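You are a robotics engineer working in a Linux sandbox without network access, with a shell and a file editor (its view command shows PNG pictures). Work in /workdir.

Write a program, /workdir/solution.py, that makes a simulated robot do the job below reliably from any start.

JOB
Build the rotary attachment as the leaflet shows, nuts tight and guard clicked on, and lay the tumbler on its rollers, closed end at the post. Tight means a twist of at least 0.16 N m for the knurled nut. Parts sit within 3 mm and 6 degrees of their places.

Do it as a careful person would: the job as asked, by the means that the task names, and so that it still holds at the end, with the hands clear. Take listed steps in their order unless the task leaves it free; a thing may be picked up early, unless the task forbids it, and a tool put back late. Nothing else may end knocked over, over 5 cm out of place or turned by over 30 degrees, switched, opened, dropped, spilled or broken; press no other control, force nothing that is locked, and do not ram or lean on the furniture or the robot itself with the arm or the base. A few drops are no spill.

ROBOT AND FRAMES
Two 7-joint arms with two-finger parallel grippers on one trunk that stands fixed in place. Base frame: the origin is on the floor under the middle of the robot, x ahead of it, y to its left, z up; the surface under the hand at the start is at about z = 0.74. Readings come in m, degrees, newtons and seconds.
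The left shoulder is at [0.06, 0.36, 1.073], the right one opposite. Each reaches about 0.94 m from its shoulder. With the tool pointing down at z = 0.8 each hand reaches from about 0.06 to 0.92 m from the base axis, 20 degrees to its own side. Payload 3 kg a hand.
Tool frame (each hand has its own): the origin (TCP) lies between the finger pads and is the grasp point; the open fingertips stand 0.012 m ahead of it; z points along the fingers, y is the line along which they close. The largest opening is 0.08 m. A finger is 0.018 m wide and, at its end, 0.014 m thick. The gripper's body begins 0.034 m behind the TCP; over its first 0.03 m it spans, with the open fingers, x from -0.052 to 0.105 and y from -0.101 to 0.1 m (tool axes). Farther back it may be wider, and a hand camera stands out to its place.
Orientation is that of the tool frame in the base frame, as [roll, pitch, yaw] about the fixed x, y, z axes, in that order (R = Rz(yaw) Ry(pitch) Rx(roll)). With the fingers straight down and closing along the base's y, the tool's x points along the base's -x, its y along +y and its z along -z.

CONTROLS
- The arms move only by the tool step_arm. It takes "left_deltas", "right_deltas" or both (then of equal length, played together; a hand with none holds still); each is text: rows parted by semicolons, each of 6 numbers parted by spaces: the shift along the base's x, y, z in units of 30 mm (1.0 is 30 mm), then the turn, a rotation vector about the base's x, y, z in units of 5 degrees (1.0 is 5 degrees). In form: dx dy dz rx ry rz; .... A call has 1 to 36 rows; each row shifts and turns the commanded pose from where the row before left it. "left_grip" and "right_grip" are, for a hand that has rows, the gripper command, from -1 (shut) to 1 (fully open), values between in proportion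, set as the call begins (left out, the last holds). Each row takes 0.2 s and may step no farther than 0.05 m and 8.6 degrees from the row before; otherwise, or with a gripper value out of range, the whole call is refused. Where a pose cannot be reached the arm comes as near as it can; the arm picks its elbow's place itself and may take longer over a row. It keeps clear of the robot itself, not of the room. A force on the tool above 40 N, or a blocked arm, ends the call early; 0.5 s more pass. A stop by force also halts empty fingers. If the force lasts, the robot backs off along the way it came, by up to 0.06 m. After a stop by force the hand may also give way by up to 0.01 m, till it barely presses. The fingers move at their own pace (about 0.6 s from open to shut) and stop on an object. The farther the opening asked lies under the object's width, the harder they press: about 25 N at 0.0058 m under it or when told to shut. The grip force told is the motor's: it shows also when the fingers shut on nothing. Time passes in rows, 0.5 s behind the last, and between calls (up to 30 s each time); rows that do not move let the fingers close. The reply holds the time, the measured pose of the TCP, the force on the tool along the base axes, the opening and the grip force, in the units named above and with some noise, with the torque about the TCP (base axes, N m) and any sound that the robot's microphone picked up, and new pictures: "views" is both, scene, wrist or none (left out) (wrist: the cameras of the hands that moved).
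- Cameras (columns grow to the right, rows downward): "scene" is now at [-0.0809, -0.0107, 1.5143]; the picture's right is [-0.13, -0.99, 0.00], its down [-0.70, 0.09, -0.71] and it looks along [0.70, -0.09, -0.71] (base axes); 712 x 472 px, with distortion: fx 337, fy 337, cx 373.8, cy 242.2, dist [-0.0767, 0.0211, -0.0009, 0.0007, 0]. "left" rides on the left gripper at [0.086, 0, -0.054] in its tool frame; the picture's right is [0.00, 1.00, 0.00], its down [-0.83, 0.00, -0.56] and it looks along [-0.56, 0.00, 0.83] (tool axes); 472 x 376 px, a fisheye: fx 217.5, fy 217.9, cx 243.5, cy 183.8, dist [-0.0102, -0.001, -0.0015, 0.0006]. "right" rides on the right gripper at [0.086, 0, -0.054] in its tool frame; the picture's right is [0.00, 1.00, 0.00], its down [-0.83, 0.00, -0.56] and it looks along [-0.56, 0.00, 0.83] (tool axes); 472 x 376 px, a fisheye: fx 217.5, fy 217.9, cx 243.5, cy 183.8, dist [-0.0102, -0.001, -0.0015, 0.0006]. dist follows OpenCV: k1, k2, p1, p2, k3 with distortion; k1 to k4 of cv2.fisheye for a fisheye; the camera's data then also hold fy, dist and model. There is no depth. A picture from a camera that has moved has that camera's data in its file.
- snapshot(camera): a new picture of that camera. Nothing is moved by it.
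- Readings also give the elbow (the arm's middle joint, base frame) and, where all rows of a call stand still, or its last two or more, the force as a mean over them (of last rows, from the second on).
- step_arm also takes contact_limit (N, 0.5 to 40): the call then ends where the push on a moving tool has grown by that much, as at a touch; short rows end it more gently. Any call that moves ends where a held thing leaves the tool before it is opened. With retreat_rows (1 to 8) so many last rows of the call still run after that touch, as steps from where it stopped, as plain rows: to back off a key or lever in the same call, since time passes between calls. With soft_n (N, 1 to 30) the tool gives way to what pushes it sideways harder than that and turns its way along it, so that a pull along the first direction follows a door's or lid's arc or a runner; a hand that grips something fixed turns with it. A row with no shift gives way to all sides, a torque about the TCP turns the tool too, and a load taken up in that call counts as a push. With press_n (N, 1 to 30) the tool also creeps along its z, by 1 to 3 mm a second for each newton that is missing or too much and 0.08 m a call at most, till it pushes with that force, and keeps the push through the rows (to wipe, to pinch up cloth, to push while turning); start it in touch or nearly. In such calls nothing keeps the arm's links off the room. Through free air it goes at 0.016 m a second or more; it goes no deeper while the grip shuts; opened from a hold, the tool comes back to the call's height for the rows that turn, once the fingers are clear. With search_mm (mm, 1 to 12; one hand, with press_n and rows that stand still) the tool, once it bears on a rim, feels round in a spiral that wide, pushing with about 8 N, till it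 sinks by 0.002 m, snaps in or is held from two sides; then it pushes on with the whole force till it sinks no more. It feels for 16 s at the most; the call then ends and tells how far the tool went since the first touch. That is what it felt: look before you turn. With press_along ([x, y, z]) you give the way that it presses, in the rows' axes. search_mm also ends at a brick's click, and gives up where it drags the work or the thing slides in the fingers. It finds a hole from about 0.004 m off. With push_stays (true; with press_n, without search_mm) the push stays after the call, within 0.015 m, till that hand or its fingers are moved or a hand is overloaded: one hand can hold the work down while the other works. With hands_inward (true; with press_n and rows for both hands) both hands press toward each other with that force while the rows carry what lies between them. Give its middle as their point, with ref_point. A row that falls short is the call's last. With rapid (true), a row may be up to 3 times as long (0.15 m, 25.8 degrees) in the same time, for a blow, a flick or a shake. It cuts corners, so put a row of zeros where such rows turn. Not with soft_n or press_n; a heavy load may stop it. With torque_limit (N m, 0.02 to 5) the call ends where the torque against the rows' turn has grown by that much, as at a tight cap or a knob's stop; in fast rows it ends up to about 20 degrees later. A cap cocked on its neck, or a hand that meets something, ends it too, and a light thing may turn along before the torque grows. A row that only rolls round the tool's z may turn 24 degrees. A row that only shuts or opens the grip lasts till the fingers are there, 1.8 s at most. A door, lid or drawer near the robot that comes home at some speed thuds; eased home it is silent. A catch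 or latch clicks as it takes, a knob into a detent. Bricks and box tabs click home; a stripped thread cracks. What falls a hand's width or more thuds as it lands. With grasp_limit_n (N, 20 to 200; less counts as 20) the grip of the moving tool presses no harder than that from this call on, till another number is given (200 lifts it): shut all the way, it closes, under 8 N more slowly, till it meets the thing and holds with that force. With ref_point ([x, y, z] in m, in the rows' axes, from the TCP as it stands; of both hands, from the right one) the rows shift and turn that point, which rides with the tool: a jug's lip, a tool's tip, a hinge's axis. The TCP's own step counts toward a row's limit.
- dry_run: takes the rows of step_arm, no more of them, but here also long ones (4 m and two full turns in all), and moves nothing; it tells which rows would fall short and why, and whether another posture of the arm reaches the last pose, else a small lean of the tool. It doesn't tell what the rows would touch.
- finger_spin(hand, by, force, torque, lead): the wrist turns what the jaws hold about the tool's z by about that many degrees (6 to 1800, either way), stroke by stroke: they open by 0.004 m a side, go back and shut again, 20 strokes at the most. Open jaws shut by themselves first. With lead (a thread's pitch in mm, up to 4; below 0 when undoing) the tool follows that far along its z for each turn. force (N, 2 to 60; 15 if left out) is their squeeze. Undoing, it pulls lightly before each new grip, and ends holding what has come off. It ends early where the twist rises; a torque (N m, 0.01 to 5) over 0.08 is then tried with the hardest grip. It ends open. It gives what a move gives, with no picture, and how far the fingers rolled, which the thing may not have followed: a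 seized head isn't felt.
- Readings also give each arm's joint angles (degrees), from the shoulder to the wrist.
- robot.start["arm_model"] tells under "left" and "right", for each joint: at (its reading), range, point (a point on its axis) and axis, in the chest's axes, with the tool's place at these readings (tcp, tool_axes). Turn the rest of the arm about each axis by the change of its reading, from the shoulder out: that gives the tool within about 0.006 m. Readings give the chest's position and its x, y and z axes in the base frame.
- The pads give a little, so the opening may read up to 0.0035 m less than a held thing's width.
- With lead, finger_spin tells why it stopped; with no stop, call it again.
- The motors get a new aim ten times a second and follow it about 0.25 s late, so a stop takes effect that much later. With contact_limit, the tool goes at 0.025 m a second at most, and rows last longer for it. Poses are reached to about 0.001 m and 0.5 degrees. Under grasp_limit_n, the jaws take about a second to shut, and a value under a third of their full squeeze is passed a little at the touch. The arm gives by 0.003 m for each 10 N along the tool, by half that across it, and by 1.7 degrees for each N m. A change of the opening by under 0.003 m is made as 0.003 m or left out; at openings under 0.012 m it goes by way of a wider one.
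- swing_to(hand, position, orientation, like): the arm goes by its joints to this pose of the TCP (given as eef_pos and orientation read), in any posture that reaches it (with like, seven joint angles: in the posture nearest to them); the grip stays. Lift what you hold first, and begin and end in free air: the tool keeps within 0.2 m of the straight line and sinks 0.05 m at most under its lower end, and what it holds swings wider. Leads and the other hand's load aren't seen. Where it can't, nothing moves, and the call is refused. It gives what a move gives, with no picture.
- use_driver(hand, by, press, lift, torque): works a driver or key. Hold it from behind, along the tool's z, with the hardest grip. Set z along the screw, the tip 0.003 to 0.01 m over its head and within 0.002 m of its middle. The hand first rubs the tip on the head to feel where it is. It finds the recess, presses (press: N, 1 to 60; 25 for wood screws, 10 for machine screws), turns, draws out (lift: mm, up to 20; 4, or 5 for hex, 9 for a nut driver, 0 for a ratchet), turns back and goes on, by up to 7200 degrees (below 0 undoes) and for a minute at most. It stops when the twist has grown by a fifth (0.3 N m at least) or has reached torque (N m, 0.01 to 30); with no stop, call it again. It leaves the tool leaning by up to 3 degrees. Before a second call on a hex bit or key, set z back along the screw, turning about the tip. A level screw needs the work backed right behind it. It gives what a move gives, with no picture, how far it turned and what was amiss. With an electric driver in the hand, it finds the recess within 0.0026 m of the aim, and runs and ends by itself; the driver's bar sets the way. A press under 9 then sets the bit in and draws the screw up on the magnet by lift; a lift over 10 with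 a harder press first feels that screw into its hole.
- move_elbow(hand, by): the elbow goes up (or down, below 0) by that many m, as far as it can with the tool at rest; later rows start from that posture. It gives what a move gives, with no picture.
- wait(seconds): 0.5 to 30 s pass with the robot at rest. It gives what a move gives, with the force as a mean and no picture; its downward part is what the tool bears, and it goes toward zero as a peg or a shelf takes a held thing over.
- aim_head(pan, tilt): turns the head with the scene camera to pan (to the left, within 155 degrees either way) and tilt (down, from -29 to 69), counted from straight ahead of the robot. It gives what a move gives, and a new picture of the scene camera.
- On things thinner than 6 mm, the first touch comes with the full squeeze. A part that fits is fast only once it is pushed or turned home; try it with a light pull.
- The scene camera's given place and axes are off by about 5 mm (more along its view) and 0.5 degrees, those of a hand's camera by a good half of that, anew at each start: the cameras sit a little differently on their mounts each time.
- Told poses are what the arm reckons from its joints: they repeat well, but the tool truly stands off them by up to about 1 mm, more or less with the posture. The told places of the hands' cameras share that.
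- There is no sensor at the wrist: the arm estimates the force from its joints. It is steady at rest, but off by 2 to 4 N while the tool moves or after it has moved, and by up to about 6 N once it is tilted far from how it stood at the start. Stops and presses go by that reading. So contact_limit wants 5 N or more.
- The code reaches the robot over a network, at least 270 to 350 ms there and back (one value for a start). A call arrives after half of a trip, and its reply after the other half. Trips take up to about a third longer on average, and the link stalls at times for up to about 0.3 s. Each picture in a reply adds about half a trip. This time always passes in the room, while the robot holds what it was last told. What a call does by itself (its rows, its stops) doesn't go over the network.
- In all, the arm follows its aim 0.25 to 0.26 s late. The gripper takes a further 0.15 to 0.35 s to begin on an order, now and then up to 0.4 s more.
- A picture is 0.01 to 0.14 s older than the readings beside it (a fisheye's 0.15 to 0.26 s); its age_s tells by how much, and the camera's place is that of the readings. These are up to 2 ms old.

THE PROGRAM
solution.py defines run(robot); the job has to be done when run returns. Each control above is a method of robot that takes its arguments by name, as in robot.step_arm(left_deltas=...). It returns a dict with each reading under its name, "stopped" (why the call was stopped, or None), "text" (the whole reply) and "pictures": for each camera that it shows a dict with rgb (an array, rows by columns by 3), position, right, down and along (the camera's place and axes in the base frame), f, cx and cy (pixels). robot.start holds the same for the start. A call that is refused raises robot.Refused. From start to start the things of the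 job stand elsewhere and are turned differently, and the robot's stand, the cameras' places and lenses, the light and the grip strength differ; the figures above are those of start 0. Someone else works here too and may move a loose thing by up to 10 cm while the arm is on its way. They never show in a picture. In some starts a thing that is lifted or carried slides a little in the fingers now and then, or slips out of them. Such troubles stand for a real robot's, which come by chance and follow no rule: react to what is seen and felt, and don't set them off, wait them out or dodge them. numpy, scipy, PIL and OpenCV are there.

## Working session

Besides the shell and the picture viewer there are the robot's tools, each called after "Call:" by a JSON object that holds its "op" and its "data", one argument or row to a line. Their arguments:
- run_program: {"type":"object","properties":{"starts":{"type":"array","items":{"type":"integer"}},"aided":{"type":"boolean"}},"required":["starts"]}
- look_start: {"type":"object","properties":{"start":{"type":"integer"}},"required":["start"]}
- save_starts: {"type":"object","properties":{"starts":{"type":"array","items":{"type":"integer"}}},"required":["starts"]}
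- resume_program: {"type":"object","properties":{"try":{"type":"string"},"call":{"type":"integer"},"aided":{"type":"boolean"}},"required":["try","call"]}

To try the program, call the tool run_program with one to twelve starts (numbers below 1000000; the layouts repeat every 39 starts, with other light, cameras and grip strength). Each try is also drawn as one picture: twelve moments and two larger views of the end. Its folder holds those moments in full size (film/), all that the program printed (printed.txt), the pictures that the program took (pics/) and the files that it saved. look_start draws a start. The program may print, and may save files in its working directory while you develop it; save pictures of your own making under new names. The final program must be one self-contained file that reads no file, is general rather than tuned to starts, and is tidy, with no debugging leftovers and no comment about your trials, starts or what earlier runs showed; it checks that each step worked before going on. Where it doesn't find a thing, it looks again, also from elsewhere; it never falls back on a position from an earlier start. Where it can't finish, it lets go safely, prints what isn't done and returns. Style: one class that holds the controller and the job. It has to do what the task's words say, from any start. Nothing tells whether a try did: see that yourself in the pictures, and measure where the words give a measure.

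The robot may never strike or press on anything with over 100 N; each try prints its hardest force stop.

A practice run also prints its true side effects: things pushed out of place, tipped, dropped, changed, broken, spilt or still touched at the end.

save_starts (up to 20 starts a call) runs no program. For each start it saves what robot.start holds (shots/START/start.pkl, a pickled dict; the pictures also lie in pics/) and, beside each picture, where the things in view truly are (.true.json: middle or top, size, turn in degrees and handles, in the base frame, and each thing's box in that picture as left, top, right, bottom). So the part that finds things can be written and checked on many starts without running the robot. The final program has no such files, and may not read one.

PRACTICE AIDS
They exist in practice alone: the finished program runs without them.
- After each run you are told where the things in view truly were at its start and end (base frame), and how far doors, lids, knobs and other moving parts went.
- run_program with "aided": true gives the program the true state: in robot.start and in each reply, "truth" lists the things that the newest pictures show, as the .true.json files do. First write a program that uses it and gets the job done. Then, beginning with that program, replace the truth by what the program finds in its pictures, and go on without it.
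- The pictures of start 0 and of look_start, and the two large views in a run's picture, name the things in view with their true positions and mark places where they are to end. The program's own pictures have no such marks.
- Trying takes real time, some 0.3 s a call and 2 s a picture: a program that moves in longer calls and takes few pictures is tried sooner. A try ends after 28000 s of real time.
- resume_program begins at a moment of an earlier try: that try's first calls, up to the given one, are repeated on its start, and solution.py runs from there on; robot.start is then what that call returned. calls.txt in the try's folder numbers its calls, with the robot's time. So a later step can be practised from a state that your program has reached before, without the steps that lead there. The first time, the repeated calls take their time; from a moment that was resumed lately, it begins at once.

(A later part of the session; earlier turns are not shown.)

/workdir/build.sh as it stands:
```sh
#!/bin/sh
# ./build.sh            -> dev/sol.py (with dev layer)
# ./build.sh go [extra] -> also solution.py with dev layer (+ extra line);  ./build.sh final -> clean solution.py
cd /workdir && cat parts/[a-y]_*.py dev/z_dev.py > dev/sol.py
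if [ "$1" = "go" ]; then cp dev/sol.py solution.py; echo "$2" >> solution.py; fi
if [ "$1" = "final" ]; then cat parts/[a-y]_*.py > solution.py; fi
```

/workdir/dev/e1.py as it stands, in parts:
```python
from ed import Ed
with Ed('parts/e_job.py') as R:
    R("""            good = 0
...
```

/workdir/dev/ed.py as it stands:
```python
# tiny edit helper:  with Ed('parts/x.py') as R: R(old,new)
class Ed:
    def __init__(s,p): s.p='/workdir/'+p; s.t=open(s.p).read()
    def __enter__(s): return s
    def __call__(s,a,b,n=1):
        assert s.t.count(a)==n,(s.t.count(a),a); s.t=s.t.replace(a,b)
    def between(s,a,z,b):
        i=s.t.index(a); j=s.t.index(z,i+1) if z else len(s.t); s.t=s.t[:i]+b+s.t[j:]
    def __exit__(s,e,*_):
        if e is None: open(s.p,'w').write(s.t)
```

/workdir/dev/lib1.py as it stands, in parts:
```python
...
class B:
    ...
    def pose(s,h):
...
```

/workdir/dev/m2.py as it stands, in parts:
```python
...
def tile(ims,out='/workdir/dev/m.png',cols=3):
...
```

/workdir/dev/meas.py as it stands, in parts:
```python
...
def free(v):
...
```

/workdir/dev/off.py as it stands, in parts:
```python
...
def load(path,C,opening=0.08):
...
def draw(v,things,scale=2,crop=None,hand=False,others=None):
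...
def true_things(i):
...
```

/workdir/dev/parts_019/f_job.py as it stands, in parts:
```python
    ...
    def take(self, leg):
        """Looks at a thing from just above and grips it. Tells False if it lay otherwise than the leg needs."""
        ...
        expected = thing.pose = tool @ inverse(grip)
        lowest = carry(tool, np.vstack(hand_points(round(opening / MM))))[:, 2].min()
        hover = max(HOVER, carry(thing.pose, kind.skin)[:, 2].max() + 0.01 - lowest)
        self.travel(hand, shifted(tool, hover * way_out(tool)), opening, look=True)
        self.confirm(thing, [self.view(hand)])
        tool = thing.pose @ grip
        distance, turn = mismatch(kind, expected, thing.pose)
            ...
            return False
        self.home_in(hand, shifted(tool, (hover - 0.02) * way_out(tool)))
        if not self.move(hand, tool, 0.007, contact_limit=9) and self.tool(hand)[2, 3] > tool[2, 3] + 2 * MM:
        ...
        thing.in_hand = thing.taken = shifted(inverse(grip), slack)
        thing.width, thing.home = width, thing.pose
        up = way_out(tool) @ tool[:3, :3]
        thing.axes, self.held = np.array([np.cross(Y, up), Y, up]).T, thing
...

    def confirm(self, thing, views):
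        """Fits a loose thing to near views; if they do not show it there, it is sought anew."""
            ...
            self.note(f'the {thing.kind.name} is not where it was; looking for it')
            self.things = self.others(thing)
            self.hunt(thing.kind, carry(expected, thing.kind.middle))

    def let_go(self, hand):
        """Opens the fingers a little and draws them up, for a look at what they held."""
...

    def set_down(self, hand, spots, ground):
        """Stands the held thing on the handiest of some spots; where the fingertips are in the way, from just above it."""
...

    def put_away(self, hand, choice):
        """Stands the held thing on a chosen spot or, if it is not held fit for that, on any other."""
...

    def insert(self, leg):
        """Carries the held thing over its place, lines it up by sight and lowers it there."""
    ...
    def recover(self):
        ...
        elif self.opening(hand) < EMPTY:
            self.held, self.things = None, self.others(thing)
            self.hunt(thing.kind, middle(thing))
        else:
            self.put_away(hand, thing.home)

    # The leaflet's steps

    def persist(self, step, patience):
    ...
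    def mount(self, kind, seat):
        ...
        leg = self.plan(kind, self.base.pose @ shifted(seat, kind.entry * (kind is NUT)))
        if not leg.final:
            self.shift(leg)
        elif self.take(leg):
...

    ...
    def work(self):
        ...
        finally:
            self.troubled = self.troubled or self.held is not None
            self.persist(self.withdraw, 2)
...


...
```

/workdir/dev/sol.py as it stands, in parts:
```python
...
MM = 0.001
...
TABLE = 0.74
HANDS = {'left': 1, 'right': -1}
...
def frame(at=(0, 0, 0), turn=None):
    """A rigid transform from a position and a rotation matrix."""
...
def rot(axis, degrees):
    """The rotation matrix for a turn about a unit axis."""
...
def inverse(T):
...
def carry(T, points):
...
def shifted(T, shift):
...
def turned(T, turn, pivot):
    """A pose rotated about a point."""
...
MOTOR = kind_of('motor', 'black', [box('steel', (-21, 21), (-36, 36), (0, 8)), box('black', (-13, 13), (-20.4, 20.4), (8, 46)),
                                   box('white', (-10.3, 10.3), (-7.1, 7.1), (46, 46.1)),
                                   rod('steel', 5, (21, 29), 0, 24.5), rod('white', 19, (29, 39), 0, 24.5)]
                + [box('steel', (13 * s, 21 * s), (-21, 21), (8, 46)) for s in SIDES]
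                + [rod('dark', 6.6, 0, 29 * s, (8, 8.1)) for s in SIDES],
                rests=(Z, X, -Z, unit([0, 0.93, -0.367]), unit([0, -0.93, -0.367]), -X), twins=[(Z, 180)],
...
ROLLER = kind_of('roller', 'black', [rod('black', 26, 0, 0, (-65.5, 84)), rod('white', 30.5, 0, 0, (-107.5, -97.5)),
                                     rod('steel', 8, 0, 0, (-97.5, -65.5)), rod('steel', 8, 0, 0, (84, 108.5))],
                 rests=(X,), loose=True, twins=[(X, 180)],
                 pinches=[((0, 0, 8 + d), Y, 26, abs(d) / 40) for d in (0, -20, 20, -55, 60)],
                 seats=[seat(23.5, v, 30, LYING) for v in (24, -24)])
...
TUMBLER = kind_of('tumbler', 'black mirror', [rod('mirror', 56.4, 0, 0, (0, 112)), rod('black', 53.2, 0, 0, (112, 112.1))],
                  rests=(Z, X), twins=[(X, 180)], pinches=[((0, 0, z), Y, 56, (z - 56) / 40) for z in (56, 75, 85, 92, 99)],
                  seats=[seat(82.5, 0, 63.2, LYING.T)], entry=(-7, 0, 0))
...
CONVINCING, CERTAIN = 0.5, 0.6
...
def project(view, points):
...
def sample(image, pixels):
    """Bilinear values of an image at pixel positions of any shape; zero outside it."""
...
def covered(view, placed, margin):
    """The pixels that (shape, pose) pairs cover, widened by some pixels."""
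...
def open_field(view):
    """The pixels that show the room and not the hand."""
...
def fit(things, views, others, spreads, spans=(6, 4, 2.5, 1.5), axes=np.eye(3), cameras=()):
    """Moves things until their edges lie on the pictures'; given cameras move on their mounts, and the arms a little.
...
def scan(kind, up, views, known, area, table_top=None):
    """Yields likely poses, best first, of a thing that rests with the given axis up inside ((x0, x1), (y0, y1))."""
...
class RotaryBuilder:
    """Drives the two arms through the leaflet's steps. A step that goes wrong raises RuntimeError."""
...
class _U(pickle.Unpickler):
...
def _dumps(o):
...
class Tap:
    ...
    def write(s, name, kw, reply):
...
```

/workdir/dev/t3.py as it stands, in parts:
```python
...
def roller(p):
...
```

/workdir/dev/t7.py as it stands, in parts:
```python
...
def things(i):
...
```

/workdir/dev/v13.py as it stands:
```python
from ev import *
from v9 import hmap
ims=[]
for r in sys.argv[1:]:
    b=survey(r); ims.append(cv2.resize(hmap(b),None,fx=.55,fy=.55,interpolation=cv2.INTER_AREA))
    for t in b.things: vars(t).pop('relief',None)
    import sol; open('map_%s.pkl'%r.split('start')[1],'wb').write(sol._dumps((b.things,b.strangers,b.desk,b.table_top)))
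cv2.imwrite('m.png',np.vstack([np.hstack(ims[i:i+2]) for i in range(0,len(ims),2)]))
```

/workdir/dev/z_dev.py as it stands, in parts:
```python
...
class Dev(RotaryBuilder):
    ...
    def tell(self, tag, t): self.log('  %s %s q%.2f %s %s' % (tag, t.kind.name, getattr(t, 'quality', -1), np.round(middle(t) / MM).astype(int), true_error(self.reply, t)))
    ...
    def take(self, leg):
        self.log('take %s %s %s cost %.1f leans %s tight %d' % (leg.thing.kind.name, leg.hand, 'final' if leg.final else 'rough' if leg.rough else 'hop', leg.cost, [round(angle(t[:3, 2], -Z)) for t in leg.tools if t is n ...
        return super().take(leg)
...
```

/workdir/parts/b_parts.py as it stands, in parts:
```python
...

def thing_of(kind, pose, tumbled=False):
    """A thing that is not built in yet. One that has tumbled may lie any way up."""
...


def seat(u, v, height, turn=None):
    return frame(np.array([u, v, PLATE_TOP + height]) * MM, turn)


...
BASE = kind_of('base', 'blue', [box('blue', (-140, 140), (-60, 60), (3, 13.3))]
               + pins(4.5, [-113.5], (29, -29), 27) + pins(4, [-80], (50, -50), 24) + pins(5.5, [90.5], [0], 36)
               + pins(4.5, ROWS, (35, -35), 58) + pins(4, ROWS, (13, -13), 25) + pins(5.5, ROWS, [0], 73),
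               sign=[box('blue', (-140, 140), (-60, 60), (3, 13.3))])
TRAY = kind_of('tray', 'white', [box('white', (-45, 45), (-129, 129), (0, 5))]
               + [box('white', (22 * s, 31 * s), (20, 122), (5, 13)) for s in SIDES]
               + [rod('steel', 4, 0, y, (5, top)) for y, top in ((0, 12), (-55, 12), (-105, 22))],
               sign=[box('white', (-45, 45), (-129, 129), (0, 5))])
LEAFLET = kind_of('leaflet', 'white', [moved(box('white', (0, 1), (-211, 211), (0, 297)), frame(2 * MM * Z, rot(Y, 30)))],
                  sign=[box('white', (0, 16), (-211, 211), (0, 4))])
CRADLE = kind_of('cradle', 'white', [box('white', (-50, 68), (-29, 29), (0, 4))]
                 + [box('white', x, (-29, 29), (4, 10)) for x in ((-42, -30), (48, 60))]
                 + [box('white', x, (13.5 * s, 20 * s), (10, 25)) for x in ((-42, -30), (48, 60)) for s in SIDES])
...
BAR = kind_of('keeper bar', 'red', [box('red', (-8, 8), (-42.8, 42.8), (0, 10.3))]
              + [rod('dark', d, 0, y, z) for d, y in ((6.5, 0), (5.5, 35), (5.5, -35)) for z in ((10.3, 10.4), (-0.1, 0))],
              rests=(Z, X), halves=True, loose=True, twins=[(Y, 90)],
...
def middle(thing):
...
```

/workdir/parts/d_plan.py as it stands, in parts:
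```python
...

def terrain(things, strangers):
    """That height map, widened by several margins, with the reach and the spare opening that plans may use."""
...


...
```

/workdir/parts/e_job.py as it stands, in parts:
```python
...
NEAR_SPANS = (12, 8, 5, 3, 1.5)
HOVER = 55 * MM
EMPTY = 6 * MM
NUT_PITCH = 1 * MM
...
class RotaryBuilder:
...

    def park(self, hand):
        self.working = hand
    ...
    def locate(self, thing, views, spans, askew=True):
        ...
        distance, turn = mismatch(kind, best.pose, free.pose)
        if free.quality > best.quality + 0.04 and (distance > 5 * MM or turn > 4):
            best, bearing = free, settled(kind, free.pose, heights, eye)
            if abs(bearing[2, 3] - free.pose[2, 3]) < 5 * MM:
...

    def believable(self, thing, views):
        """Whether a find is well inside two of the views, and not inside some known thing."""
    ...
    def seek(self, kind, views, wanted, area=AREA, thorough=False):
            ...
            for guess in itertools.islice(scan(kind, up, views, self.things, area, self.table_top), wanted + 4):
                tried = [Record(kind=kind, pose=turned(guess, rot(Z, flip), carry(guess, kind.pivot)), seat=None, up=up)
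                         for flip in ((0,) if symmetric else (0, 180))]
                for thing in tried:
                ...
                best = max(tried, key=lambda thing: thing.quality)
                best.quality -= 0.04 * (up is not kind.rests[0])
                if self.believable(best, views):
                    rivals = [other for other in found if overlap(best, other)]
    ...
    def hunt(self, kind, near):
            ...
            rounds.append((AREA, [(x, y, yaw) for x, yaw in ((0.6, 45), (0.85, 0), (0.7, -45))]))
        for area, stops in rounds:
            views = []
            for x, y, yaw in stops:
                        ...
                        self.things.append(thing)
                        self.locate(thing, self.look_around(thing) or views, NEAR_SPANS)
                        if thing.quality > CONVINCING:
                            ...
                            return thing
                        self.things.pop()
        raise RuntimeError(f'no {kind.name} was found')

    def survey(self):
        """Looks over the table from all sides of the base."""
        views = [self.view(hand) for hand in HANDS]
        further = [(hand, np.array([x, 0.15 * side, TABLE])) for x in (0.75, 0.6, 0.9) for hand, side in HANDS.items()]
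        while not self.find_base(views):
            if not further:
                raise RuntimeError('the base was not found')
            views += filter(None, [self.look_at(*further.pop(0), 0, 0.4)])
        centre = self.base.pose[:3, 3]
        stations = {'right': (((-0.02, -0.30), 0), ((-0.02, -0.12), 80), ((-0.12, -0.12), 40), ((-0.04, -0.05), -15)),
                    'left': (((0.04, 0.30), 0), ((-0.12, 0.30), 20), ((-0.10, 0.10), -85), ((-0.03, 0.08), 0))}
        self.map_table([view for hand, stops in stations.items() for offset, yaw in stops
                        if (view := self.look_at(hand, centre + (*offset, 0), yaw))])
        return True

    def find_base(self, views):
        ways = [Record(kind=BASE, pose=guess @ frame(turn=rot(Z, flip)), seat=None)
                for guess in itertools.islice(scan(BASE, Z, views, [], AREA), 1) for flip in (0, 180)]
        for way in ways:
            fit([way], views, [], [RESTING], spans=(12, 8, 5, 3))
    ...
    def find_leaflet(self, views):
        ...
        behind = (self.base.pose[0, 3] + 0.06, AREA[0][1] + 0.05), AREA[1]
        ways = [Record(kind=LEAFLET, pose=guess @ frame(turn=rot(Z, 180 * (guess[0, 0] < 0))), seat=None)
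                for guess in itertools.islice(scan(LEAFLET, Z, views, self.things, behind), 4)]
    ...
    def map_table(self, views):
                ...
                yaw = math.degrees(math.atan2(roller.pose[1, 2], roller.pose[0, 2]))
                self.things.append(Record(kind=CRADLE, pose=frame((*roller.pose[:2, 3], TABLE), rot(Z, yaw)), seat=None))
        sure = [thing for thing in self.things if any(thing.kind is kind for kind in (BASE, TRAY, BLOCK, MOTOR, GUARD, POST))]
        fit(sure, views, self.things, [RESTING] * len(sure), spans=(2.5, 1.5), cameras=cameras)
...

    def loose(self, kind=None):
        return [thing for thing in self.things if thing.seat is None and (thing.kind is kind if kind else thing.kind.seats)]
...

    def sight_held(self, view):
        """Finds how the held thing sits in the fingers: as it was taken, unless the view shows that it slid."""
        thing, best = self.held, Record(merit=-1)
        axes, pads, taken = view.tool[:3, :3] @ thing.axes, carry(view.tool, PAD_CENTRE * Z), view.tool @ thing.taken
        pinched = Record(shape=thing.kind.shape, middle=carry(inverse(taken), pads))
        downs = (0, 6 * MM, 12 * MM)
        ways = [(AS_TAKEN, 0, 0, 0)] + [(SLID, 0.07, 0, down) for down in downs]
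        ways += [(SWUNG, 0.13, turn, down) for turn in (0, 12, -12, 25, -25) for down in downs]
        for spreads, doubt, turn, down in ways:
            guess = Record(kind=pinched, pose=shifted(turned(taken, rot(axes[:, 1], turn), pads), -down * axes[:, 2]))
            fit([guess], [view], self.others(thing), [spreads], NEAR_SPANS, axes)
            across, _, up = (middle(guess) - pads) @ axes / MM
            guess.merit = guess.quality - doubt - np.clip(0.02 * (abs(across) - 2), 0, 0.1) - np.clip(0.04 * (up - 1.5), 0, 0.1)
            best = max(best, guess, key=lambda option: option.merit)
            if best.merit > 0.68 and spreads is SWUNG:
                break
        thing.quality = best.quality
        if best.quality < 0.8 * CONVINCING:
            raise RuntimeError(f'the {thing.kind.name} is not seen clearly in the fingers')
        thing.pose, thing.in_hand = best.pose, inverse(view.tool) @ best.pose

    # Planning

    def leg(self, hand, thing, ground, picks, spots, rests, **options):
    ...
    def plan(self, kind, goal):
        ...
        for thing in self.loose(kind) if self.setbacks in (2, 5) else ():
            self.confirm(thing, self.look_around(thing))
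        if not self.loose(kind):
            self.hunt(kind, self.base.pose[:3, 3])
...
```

View /workdir/dev/m.png

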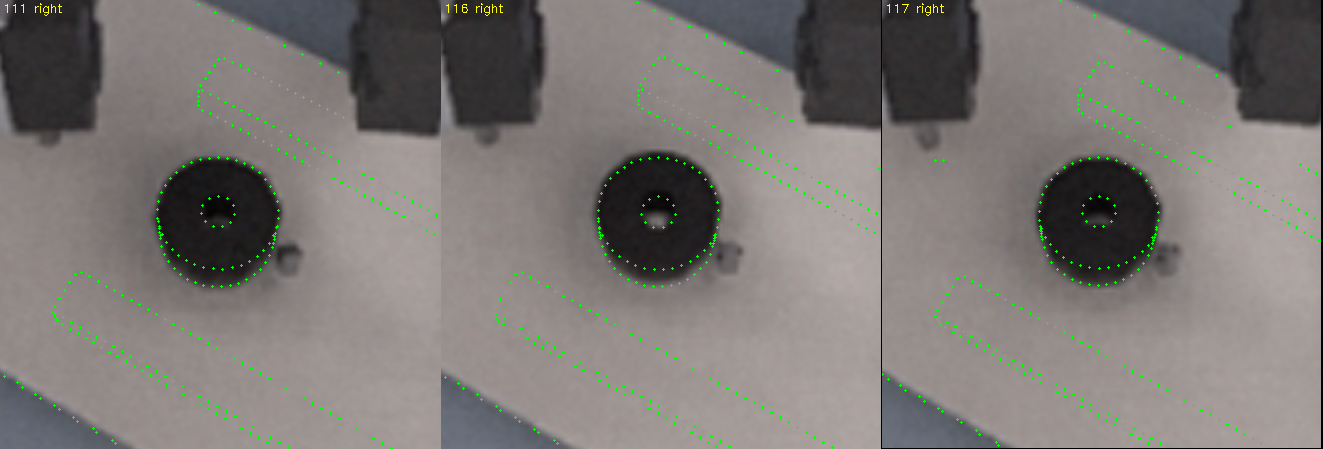

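```bash
cd /workdir/dev; cat > /tmp/e4.py <<'EOF'
import sys; sys.path.insert(0,'/workdir/dev')
from ed import Ed
with Ed('parts/b_parts.py') as R:
    R.between("def thing_of(","def seat(",'''def thing_of(kind, pose):
    """A thing that is not built in yet."""
    return Record(kind=kind, pose=pose, seat=None, quality=0)


''')
with Ed('parts/e_job.py') as R:
    R('''    def park(self, hand):''','''    def rise(self):
        """Takes the working hand straight up, above anything that may stand about unseen."""
        hand = self.working
        if hand and self.aims[hand][2, 3] < TABLE + 0.15:
            self.travel(hand, shifted(self.aims[hand], (TABLE + 0.16 - self.aims[hand][2, 3]) * Z))

    def park(self, hand):''')
    R('''        if free.quality > best.quality + 0.04 and (distance > 5 * MM or turn > 4):
''','''        if distance < 5 * MM and turn < 4:
            best.quality = max(best.quality, free.quality - 0.03)
        elif free.quality > best.quality + 0.04:
''')
    R('''    def believable(''','''    def recognise(self, thing, views):
        """Fits a loose thing to views, in its look-alike poses too. Tells whether they show it; if not, it keeps its pose."""
        was, fits = thing.pose, []
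        for twin, doubt in [(np.eye(4), 0)] + [(twin, TWIN_DOUBT) for twin in thing.kind.twins]:
            thing.pose = was @ twin
            self.locate(thing, views, NEAR_SPANS)
            fits.append((thing.quality - doubt, thing.quality, thing.pose))
        _, thing.quality, pose = max(fits, key=lambda found: found[0])
        distance, turn = mismatch(thing.kind, was, pose)
        shown = thing.quality > CONVINCING * (0.7 if distance < 3 * MM and turn < 5 else 1)
        thing.pose = pose if shown else was
        return shown

    def confirm(self, thing, views=None):
        """Brings a loose thing's pose up to date; it is sought anew if it is gone. Tells whether the given views were enough."""
        if views and self.recognise(thing, views):
            return True
        if not ((views := self.look_around(thing)) and self.recognise(thing, views)):
            self.note(f'the {thing.kind.name} is not where it was; looking for it')
            self.things, strangers = self.others(thing), self.strangers
            self.strangers = relief_of([thing], strangers)
            found = self.hunt(thing.kind, middle(thing))
            self.strangers = cleared(strangers, found)
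        return False

    def believable(''')
    R('''tried = [Record(kind=kind, pose=turned(guess, rot(Z, flip), carry(guess, kind.pivot)), seat=None, up=up)
                         for flip in ((0,) if symmetric else (0, 180))]''',
      '''tried = [thing_of(kind, turned(guess, rot(Z, flip), carry(guess, kind.core))) for flip in ((0,) if symmetric else (0, 180))]''')
    R("                best.quality -= 0.04 * (up is not kind.rests[0])\n","                best.quality, best.up = best.quality - 0.04 * (up is not kind.rests[0]), up\n")
    R('''        for area, stops in rounds:
            views = []''','''        self.rise()
        for area, stops in rounds:
            views = []''')
    R.between("                        self.locate(thing, self.look_around(thing) or views","                        self.things.pop()",'''                        if self.recognise(thing, self.look_around(thing) or views) and thing.quality > CONVINCING:
                            self.strangers = cleared(self.strangers, thing)
                            return thing
''')
    R.between("    def survey(self):","    def find_base(",'''    def survey(self):
        """Finds the base and maps the table around it."""
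        views = [self.view(hand) for hand in HANDS]
        further = [(hand, np.array([x, 0.15 * side, TABLE])) for x in (0.75, 0.6, 0.9) for hand, side in HANDS.items()]
        while not self.find_base(views):
            if not further:
                raise RuntimeError('the base was not found')
            views += filter(None, [self.look_at(*further.pop(0), 0, 0.4)])
        self.map_table(self.tour())
        return True

    def tour(self):
        """Views of the table from all sides of the base."""
        stations = {'right': (((-0.02, -0.30), 0), ((-0.02, -0.12), 80), ((-0.12, -0.12), 40), ((-0.04, -0.05), -15)),
                    'left': (((0.04, 0.30), 0), ((-0.12, 0.30), 20), ((-0.10, 0.10), -85), ((-0.03, 0.08), 0))}
        return [view for hand in sorted(stations, key=lambda hand: hand != self.working) for offset, yaw in stations[hand]
                if (view := self.look_at(hand, self.base.pose[:3, 3] + (*offset, 0), yaw))]

''')
    R("ways = [Record(kind=BASE, pose=guess @ frame(turn=rot(Z, flip)), seat=None)","ways = [thing_of(BASE, guess @ frame(turn=rot(Z, flip)))")
    R("ways = [Record(kind=LEAFLET, pose=guess @ frame(turn=rot(Z, 180 * (guess[0, 0] < 0))), seat=None)","ways = [thing_of(LEAFLET, guess @ frame(turn=rot(Z, 180 * (guess[0, 0] < 0))))")
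    R("self.things.append(Record(kind=CRADLE, pose=frame((*roller.pose[:2, 3], TABLE), rot(Z, yaw)), seat=None))\n",
      '''self.things.append(thing_of(CRADLE, frame((*roller.pose[:2, 3], TABLE), rot(Z, yaw))))
        for tray in self.loose(TRAY):
            ends = [side * carry(inverse(tray.pose), middle(thing))[1] for kind, side in ((BAR, 1), (POST, -1)) for thing in self.loose(kind)]
            tray.pose = tray.pose @ frame(turn=rot(Z, 180 * (sum(ends) < 0)))
''')
    R('''    def loose(self, kind=None):''','''    def take_stock(self):
        """Finds all loose parts anew, since one that falls may knock others."""
        self.rise()
        views = self.tour()
        self.sight_base(views)
        for thing in self.loose():
            was = thing.pose
            if not self.recognise(thing, views):
                self.things = self.others(thing)
            elif np.all(np.less(mismatch(thing.kind, was, thing.pose), (3 * MM, 8))):
                thing.pose = was
        known = len(self.things)
        for kind in ORDER:
            self.things += self.seek(kind, views, self.missing(kind), thorough=True) if self.missing(kind) else []
        self.strangers = carve(views, self.things, self.desk, self.table_top)
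        for thing in self.things[known:]:
            if not (self.recognise(thing, self.look_around(thing) or views) and thing.quality > CONVINCING):
                self.things, self.strangers = self.others(thing), relief_of([thing], self.strangers)

    def missing(self, kind):
        return max(0, len(kind.seats) - sum(thing.kind is kind for thing in self.things))

    def loose(self, kind=None):''')
    R.between("    def sight_held(self, view):","    # Planning",'''    def sight_held(self, view):
        """Finds how the held thing sits in the fingers: as it was taken, unless the view clearly shows otherwise."""
        thing, best = self.held, Record(merit=-1)
        axes, pads = view.tool[:3, :3] @ thing.axes, carry(view.tool, PAD_CENTRE * Z)
        downs, swinging = (0, 6 * MM, 12 * MM), 0.13 if thing.kind.radius > 0.04 else 0.25
        ways = [(thing.taken, AS_TAKEN, 0, 0, 0)] + [(thing.taken, SLID, 0.07, 0, down) for down in downs]
        ways += [(thing.taken @ twin, SLID, 0.07 + TWIN_DOUBT, 0, 0) for twin in thing.kind.twins]
        ways += [(thing.taken, SWUNG, swinging, turn, down) for turn in (0, 12, -12, 25, -25) for down in downs]
        for taken, spreads, doubt, turn, down in ways:
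            pinched = Record(shape=thing.kind.shape, middle=carry(inverse(taken), PAD_CENTRE * Z))
            guess = Record(kind=pinched, taken=taken, pose=shifted(turned(view.tool @ taken, rot(axes[:, 1], turn), pads), -down * axes[:, 2]))
            fit([guess], [view], self.others(thing), [spreads], NEAR_SPANS, axes)
            across, _, up = (middle(guess) - pads) @ axes / MM
            guess.merit = guess.quality - doubt - np.clip(0.02 * (abs(across) - 2), 0, 0.1) - np.clip(0.04 * (up - 1.5), 0, 0.1)
            best = max(best, guess, key=lambda option: option.merit)
            if best.merit > 0.68 and spreads is SWUNG:
                break
        thing.quality = best.quality
        if best.quality < 0.8 * CONVINCING:
            raise RuntimeError(f'the {thing.kind.name} is not seen clearly in the fingers')
        thing.pose, thing.taken, thing.in_hand = best.pose, best.taken, inverse(view.tool) @ best.pose

''')
    R("self.confirm(thing, self.look_around(thing))\n        if not self.loose(kind):","self.confirm(thing)\n        if not self.loose(kind):")
    R("HOVER = 55 * MM\n","TWIN_DOUBT = 0.06\nHOVER = 55 * MM\n")
with Ed('parts/d_plan.py') as R:
    R("def terrain(",'''def cleared(strangers, thing):
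    """A height map of unknown things, without what has turned out to be this thing."""
    strangers = strangers.copy()
    outline = (carry(thing.pose, thing.kind.skin)[:, 1::-1] - MAP_CORNER[::-1]) / MM
    hull = cv2.convexHull(outline.astype(np.int32))
    cv2.fillConvexPoly(strangers, hull, TABLE)
    cv2.polylines(strangers, [hull], True, TABLE, 36)
    return strangers


def terrain(''')
with Ed('parts/f_job.py') as R:
    R.between("        self.confirm(thing, [self.view(hand)])\n        tool = thing.pose","        self.home_in(hand, shifted(tool, (hover",'''        if not self.confirm(thing, [self.view(hand)]):
            return False
        tools = np.array([shifted(thing.pose @ grip, lift * way_out(tool)) for lift in (0, MM, 2 * MM)])
        roomy = np.isfinite(rate(hand, tools, opening, tight(leg.ground)))
        if not (roomy.any() and np.all(np.less(mismatch(kind, expected, thing.pose), (0.01, 15)))):
            return False
        tool = tools[roomy.argmax()]
        grip = inverse(thing.pose) @ tool
''')
    R('''        lowest = carry(tool, np.vstack(hand_points(round(opening / MM))))[:, 2].min()
        hover = max(HOVER, carry(thing.pose, kind.skin)[:, 2].max() + 0.01 - lowest)
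''','''        hover = max(HOVER, carry(thing.pose, kind.skin)[:, 2].max() + 0.008 - lowest(tool[None], opening)[0])
''')
    R.between("    def confirm(self","    def let_go(",'')
    R.between("    def set_down(self","    def insert(self",'''    def put_away(self, hand, stops):
        """Sets the held thing down on the best of some stopovers or, if it is not held fit for them, anywhere else."""
        thing, ground, near = self.held, self.ground(), distance_from(np.array([0.68, 0.1 * HANDS[hand]]))
        anywhere = [(spots, 50 + 5 * rank + near(np.array(spots)[:, :3, 3])) for rank, up in enumerate(thing.kind.rests)
                    if (spots := free_spots(thing.kind, up, ground, self.desk, near))]
        ways = []
        for (spots, rests), (risk, margins) in itertools.product(stops + anywhere, ((0, ground), (4, tight(ground)))):
            costs, tools = holds(hand, thing.kind, spots, inverse(thing.in_hand)[None], np.array([thing.width]), PUT_SPARE, margins, ease=True)
            best = np.argmin(costs[:, 0] + rests)
            ways.append(Record(cost=costs[best, 0] + rests[best] + risk, tool=tools[best, 0], spot=spots[best]))
        way = cheapest(ways)
        if np.isinf(way.cost):
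            raise RuntimeError(f'there is no place to put the {thing.kind.name} down')
        self.travel(hand, shifted(way.tool, 0.015 * Z))
        self.move(hand, shifted(way.tool, -0.5 * MM * Z), 0.005, contact_limit=6)
        square = thing.square and mismatch(thing.kind, way.tool @ thing.in_hand, way.spot)[1] < 3
        view, thing.pose = self.let_go(hand), way.spot
        self.confirm(thing, [view] if square else None)

    def shift(self, leg):
        """Moves a thing to a spot on the table."""
        if self.take(leg):
            self.put_away(leg.hand, leg.stops)

''')
    R("        thing.width, thing.home = width, thing.pose\n","        thing.width, thing.home, thing.square = width, thing.pose, not leg.rough\n")
    R('''            self.held, self.things = None, self.others(thing)
            self.hunt(thing.kind, middle(thing))
        else:
            self.put_away(hand, thing.home)
''','''            self.held, self.things = None, self.others(thing)
            self.take_stock()
            if self.missing(thing.kind):
                self.hunt(thing.kind, middle(thing))
        else:
            self.put_away(hand, [([thing.home], np.array([45]))])
''')
    R("        if not leg.final:\n","        if leg.stops:\n")
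    R('''            self.things = self.others(thing)
            self.hunt(kind, middle(thing))
        return False
''','''            self.confirm(thing)
        return False
''')
    R("self.troubled = self.troubled or self.held is not None","self.troubled = self.troubled or self.held is not None or any(map(self.anchored, HANDS))")
with Ed('dev/z_dev.py') as R:
    R.between("    def confirm(self","    def sight_held",'''    def recognise(self, thing, views):
        was = thing.pose; ok = super().recognise(thing, views); d, a = mismatch(thing.kind, was, thing.pose)
        self.tell('see%d(%s moved %.1f %.0f)' % (len(views), ok, d / MM, a), thing); return ok
''')
    R("'final' if leg.final else 'rough' if leg.rough else 'hop'","'rough' if leg.rough else 'hop' if leg.stops else 'final'")
EOF
python3 /tmp/e4.py; ../build.sh; sed -n '/^def floor_votes/,$p' ../parts/d_plan.py | head -5; python3 -c "import sol"
```

```text
def floor_votes(views, things, points):
    """For each point: how many views see past it at all, and how many see table, bench, tape or anything known."""
    votes = np.zeros(points.shape[:-1] + (5,), int)
    for view in views:
        if view.floor is None or view.floor[0] != len(things):
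```

```bash
cd /workdir/dev; sed -i 's/np.array(\[45\])/np.array([53])/' ../parts/f_job.py; ../build.sh; export OMP_NUM_THREADS=1 OPENBLAS_NUM_THREADS=1; python3 v13.py 019_start{42,45,46,47,53,54} | cut -c1-420 | grep -v "^019"; cp m.png m1.png
```

```text
   base q0.78 [ 0.2 -1.2 -0.1]; leaflet q0.73 ; tray q0.67 ; roller q0.79 [-0.4 -2.6 -0.4]; roller q0.74 [-0.5 -1.  -0.2]; tumbler q0.69 [ 0.5 -0.8  0.1]; motor q0.76 [1.1 1.2 0. ]; guard q0.75 [-0.5 -1.9  0. ]; bar q0.82 [-0.6 -0.1  0.1]; bar q0.80 [-0.5 -0.6 -0.2]; post q0.77 [-0.9 -0.5 -0.2]; block q0.73 [-0.1  1.2  0.1]; block q0.70 [-0.9  0.9  0.1]; block q0.70 [-1.6  1.1  0.1]; block q0.66 [-1.2 -0.   0.1]; nut
   MISSING []
   base q0.76 [-0.6 -0.8  0. ]; leaflet q0.74 ; tray q0.66 ; roller q0.76 [-0.5 -2.2  0.1]; roller q0.70 [-0.6 -1.   0.2]; tumbler q0.66 [-0.8 -0.9  0.1]; guard q0.78 [-0.6 -1.9  0. ]; bar q0.79 [-1.1 -0.1  0.2]; bar q0.74 [-1.1 -0.2  0.2]; post q0.77 [-1.1 -1.4 -0.3]; block q0.70 [-1.3  0.2  0.1]; block q0.69 [-0.9  0.7  0.1]; block q0.68 [-1.2  1.1  0.1]; block q0.67 [-1.7  1.1  0.1]; nut q0.75 [-0.8 -1.   0.1]; nu
   MISSING ['motor']
   base q0.76 [-0.7 -0.  -0. ]; leaflet q0.76 ; tray q0.71 ; roller q0.76 [ 0.1 -1.9  0.1]; roller q0.69 [-0.2 -0.5  0. ]; tumbler q0.72 [-0.1 -0.3  0.1]; motor q0.71 [0.4 1.6 0.1]; guard q0.81 [-1.2 -0.9 -0. ]; bar q0.78 [-1.3  0.4  0.1]; bar q0.77 [-0.9  1.   0.1]; post q0.77 [-1.1 -0.5 -0.3]; block q0.66 [-0.9  1.6  0.1]; block q0.68 [-0.9  1.   0.1]; block q0.68 [-0.9  1.6  0.1]; block q0.67 [0.5 2.1 0.1]; nut q0
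   MISSING []
   base q0.78 [ 0.8 -0.5 -0.1]; leaflet q0.74 ; tray q0.67 ; roller q0.80 [-0.5 -2.5  0.1]; roller q0.74 [-0.7 -0.9  0.3]; tumbler q0.70 [ 0.6 -0.2  0.1]; motor q0.78 [-0.3  0.6  0. ]; guard q0.80 [-0.5 -1.5  0.1]; bar q0.81 [-0.2  0.4  0.2]; bar q0.80 [0.2 0.6 0.2]; post q0.82 [-0.5 -0.2 -0.2]; block q0.76 [1.6 1.3 0.1]; block q0.69 [0.1 0.7 0.1]; block q0.67 [1.5 1.1 0.1]; block q0.65 [0.5 1.9 0.1]; nut q0.83 [-0.2
   MISSING []
   base q0.78 [-0.2  0.   0. ]; leaflet q0.72 ; tray q0.69 ; roller q0.81 [-0.2 -1.6 -0.5]; roller q0.74 [-0.3 -0.2 -0.3]; tumbler q0.72 [ 1.  -0.1  0.1]; motor q0.75 [-0.1  2.   0. ]; guard q0.81 [-0.5 -0.9  0. ]; bar q0.83 [-0.9  1.  -0.2]; bar q0.82 [-0.7  0.8 -0.3]; post q0.80 [-0.8  0.3 -0.3]; block q0.73 [-0.5  1.7  0.1]; block q0.72 [0.2 2.2 0.1]; block q0.72 [-0.8  2.2  0.1]; block q0.66 [-0.1  1.9  0.1]; nut
   MISSING []
   base q0.80 [-0.1 -0.6 -0.1]; leaflet q0.79 ; tray q0.71 ; roller q0.75 [-1.1 -3.3  1. ]; roller q0.69 [-1.3 -1.4  1.3]; tumbler q0.63 [-0.7 -0.3  0.1]; motor q0.78 [-0.9  0.5  0.1]; guard q0.80 [-0.5 -1.7  0.1]; bar q0.84 [-0.7  0.2  0.2]; bar q0.80 [-1.3 -0.1  0.3]; post q0.82 [-0.8 -0.4 -0.2]; block q0.75 [0.2 0.5 0.1]; block q0.76 [-0.8  1.5  0.1]; block q0.72 [-0.4  0.4  0.1]; block q0.68 [0.7 0.8 0.1]; nut q0
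   MISSING []
```

View /workdir/dev/m1.png

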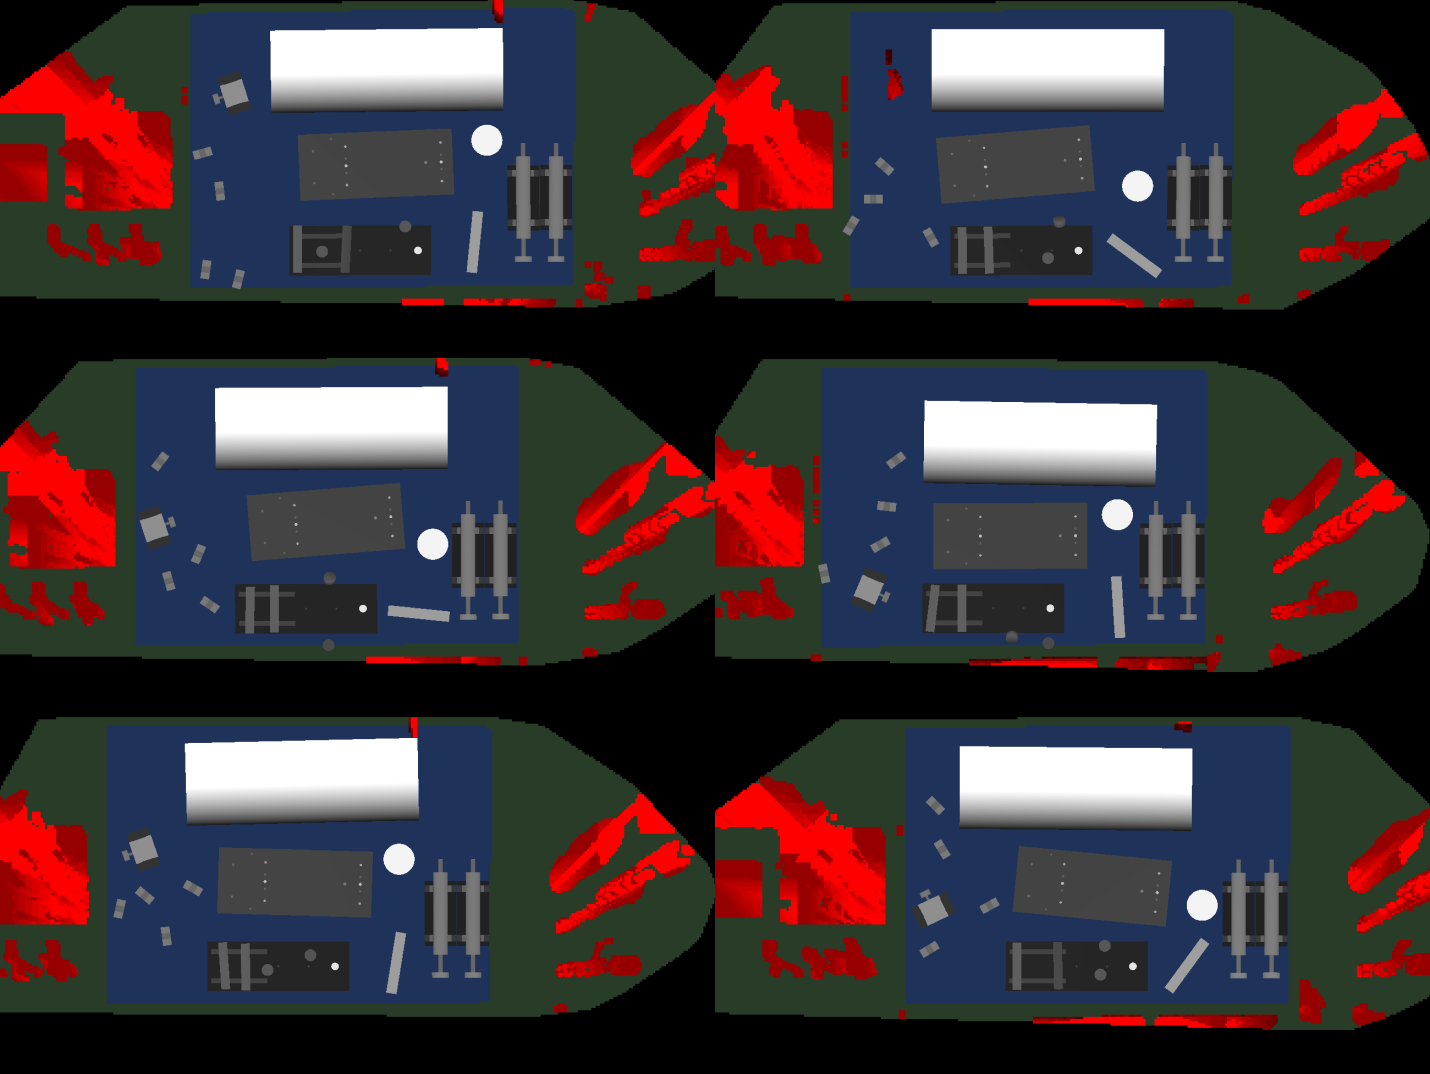

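```bash
cd /workdir/dev; cat > /tmp/e5.py <<'EOF'
import sys; sys.path.insert(0,'/workdir/dev')
from ed import Ed
with Ed('parts/d_plan.py') as R:
    R.between("    Beside the robot's own desk, where","    standing = cv2.morphologyEx(standing",'''    On the neighbour's table, whose things are as grey as it is, any doubt counts as an obstacle.
    """
    grid = coarse_grid()
    seen, table, bench, _, plain = floor_votes(views, things, grid)
    inner = cv2.erode(under(table_top, grid).astype(np.uint8), np.ones((11, 1))) > 0
    own = under(desk, grid)
    inner = np.where(own.any(0), own, inner)
    foreign = inner & ~own.any(0) & (table.sum(0) > bench.sum(0))
    standing = (inner & (seen > 1) & (plain == 0)) | (foreign & (plain < seen))
''')
    R('''            plain = np.max(floors + [covered(view, [(t.kind.shape, t.pose) for t in things], 3)], 0)
''','''            plain = np.max(floors + [covered(view, [(t.kind.shape, t.pose) for t in things], 3)], 0)
            plain = np.maximum(plain, cv2.dilate(floors[2].astype(np.float32), np.ones((5, 5))))
''')
EOF
python3 /tmp/e5.py; ../build.sh; cat > /tmp/t.py <<'EOF'
import sys; sys.path.insert(0,'/workdir/dev')
from ev import *
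b=survey('019_start45',False)
tm=[t for t in true_things(45) if t.kind is MOTOR][0]; print(say(tm))
for g in itertools.islice(scan(MOTOR,Z,b.V,b.things,AREA,b.table_top),6):
    for flip in (0,180):
        t=thing_of(MOTOR,turned(g,rot(Z,flip),carry(g,MOTOR.core))); s=say(t); b.locate(t,b.V,(10,6,4),False); q=t.quality; b.locate(t,b.V,(4,2.5,1.5),False); print(s,'->',round(q,2),say(t))
t=thing_of(MOTOR,tm.pose); b.locate(t,b.V,(4,2.5,1.5),False); print(say(t),[float(sample(open_field(v),project(v,middle(t)))) for v in b.V])
tile([draw(v,[t],4,25) for v in b.V if outline(v,t,[t]) is not None],cols=4)
EOF
python3 /tmp/t.py
```

```text
motor         [946. 365. 763.] yaw  -72.0 tilt   0.0 q -1.00 n -1
motor         [916. 384. 763.] yaw   75.3 tilt   0.0 q 0.00 n -1 -> 0.23 motor         [918.5 378.9 763. ] yaw   90.8 tilt   0.0 q 0.30 n 819
motor         [911.4 366.6 763. ] yaw -104.7 tilt   0.0 q 0.00 n -1 -> 0.24 motor         [915.4 361.9 763. ] yaw  -96.0 tilt   0.0 q 0.29 n 864
motor         [1036.  298.  763.] yaw    0.0 tilt   0.0 q 0.00 n -1 -> 0.27 motor         [1038.1  291.6  763. ] yaw   -0.1 tilt   0.0 q 0.32 n 178
motor         [1018.  298.  763.] yaw  180.0 tilt   0.0 q 0.00 n -1 -> 0.27 motor         [1020.1  291.1  763.1] yaw -178.8 tilt   0.0 q 0.30 n 204
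motor         [920. 350. 763.] yaw  -41.9 tilt   0.0 q 0.00 n -1 -> 0.28 motor         [924.8 352.2 763.1] yaw  -40.9 tilt   0.0 q 0.33 n 816
motor         [906.6 362.  763. ] yaw  138.1 tilt   0.0 q 0.00 n -1 -> 0.3 motor         [914.3 363.3 763. ] yaw  139.3 tilt   0.0 q 0.34 n 851
motor         [550. 156. 763.] yaw  -16.7 tilt   0.0 q 0.00 n -1 -> 0.23 motor         [545.9 154.1 763. ] yaw   -0.4 tilt   0.0 q 0.25 n 681
motor         [532.8 161.2 763. ] yaw  163.3 tilt   0.0 q 0.00 n -1 -> 0.26 motor         [528.  156.2 763. ] yaw  179.4 tilt   0.0 q 0.28 n 612
motor         [542. -96. 763.] yaw   67.0 tilt   0.0 q 0.00 n -1 -> 0.16 motor         [539.6 -94.7 763. ] yaw   67.5 tilt   0.0 q 0.19 n 729
motor         [ 535.  -112.6  763. ] yaw -113.0 tilt   0.0 q 0.00 n -1 -> 0.16 motor         [ 532.9 -110.8  763.1] yaw -112.9 tilt   0.0 q 0.20 n 636
motor         [552. 244. 763.] yaw    0.0 tilt   0.0 q 0.00 n -1 -> 0.16 motor         [546.9 238.2 763.1] yaw    0.2 tilt   0.0 q 0.22 n 851
motor         [534. 244. 763.] yaw  180.0 tilt   0.0 q 0.00 n -1 -> 0.2 motor         [528.8 238.4 763.1] yaw  179.6 tilt   0.0 q 0.25 n 770
motor         [946.2 366.  763.1] yaw  -71.8 tilt   0.0 q 0.72 n 794 [1.0, 1.0, 0.0, 1.0, 1.0, 0.0, 1.0, 0.0]
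```

View /workdir/dev/m.png

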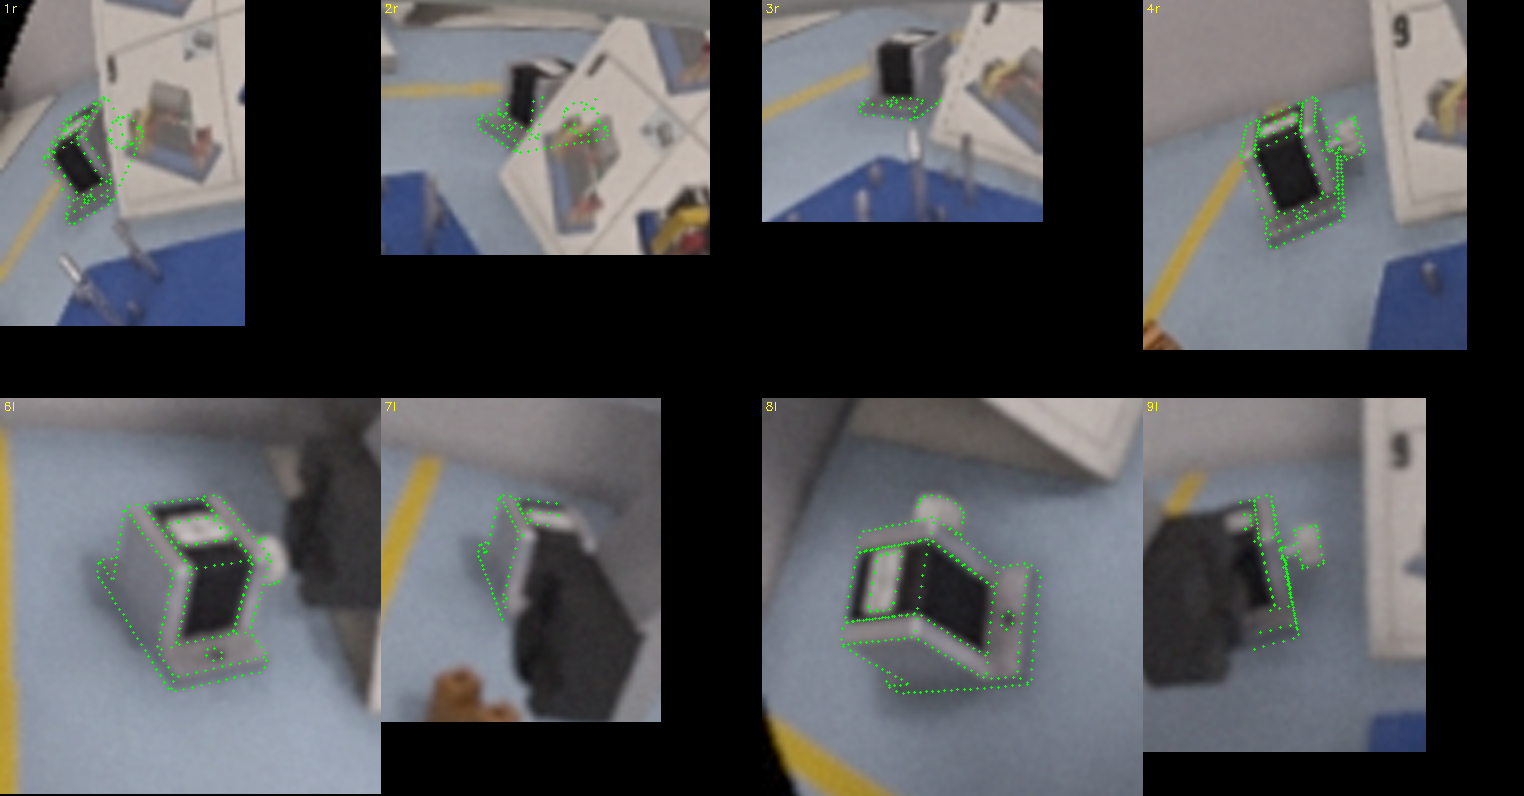

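```bash
cd /workdir/dev; cat > v20.py <<'EOF'
# cache calibrated survey views of all logged runs
from ev import *
import sol,pickle
RUNS=[r.split('/')[-1] for r in sorted(glob.glob('/workdir/runs/01[689]_*'))]
def cached(r):
    f='/tmp/sv_%s.pkl'%r
    if not os.path.exists(f):
        b=survey(r,False)
        for v in b.V: v.likeness={}; v.floor=None
        for t in b.things: vars(t).pop('relief',None)
        open(f,'wb').write(sol._dumps((b.V,b.things,b.table_top,b.desk)))
    b=RotaryBuilder(Fake); b.V,b.things,b.table_top,b.desk=sol._U(open(f,'rb')).load(); b.base=b.things[0]; return b
if __name__=='__main__':
    for r in RUNS[int(sys.argv[1])::2]:
        b=cached(r); tm=[t for t in true_things(int(r.split('start')[1])) if t.kind is MOTOR][0]; out=[]
        known=[t for t in b.things if any(t.kind is k for k in (BASE,LEAFLET,TRAY,ROLLER,TUMBLER))]
        for st in (['black'],['black','white']):
            MOTOR.stuffs=st
            E=[(np.linalg.norm(carry(g,MOTOR.core)-carry(tm.pose,MOTOR.core))*1000,min(mismatch(MOTOR,g@w,tm.pose)[1] for w in (np.eye(4),MOTOR.twins[0]))) for g in itertools.islice(scan(MOTOR,Z,b.V,known,AREA,b.table_top),5)]
            i=int(np.argmin([e[0] for e in E])); out.append('#%d %.0fmm %.0fdeg'%(i,*E[i]))
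        print(r,out,'missing',[k.name for k in ORDER if b.missing(k)],flush=True)
EOF
export OMP_NUM_THREADS=1 OPENBLAS_NUM_THREADS=1; (python3 v20.py 0 > o1.txt 2>&1 &  python3 v20.py 1 > o2.txt 2>&1; wait); cat o1.txt o2.txt
```

```text
016_start0 ['#0 0mm 0deg', '#0 1mm 4deg'] missing []
016_start4 ['#1 2mm 2deg', '#0 5mm 7deg'] missing []
018_start1 ['#0 1mm 0deg', '#0 1mm 0deg'] missing []
018_start16 ['#0 4mm 4deg', '#0 5mm 8deg'] missing []
018_start7 ['#0 1mm 4deg', '#0 2mm 4deg'] missing []
019_start42 ['#0 28mm 11deg', '#4 6mm 23deg'] missing []
019_start46 ['#0 2mm 4deg', '#0 2mm 13deg'] missing []
019_start53 ['#0 26mm 13deg', '#0 2mm 4deg'] missing []
019_start61 ['#0 2mm 1deg', '#0 2mm 1deg'] missing []
019_start67 ['#0 2mm 0deg', '#0 2mm 0deg'] missing []
019_start76 ['#0 2mm 1deg', '#0 0mm 3deg'] missing []
016_start2 ['#0 1mm 2deg', '#0 2mm 2deg'] missing []
016_start5 ['#0 2mm 7deg', '#0 3mm 3deg'] missing []
018_start15 ['#0 1mm 0deg', '#0 1mm 4deg'] missing []
018_start37 ['#0 2mm 5deg', '#0 2mm 3deg'] missing []
018_start8 ['#0 0mm 0deg', '#0 1mm 4deg'] missing []
019_start45 ['#0 30mm 33deg', '#0 26mm 80deg'] missing []
019_start47 ['#0 0mm 0deg', '#0 1mm 4deg'] missing []
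019_start54 ['#0 1mm 4deg', '#0 1mm 4deg'] missing []
019_start66 ['#0 26mm 9deg', '#0 2mm 1deg'] missing []
019_start73 ['#0 26mm 7deg', '#0 28mm 15deg'] missing ['bearing block']
019_start77 ['#0 23mm 45deg', '#0 21mm 43deg'] missing []
```

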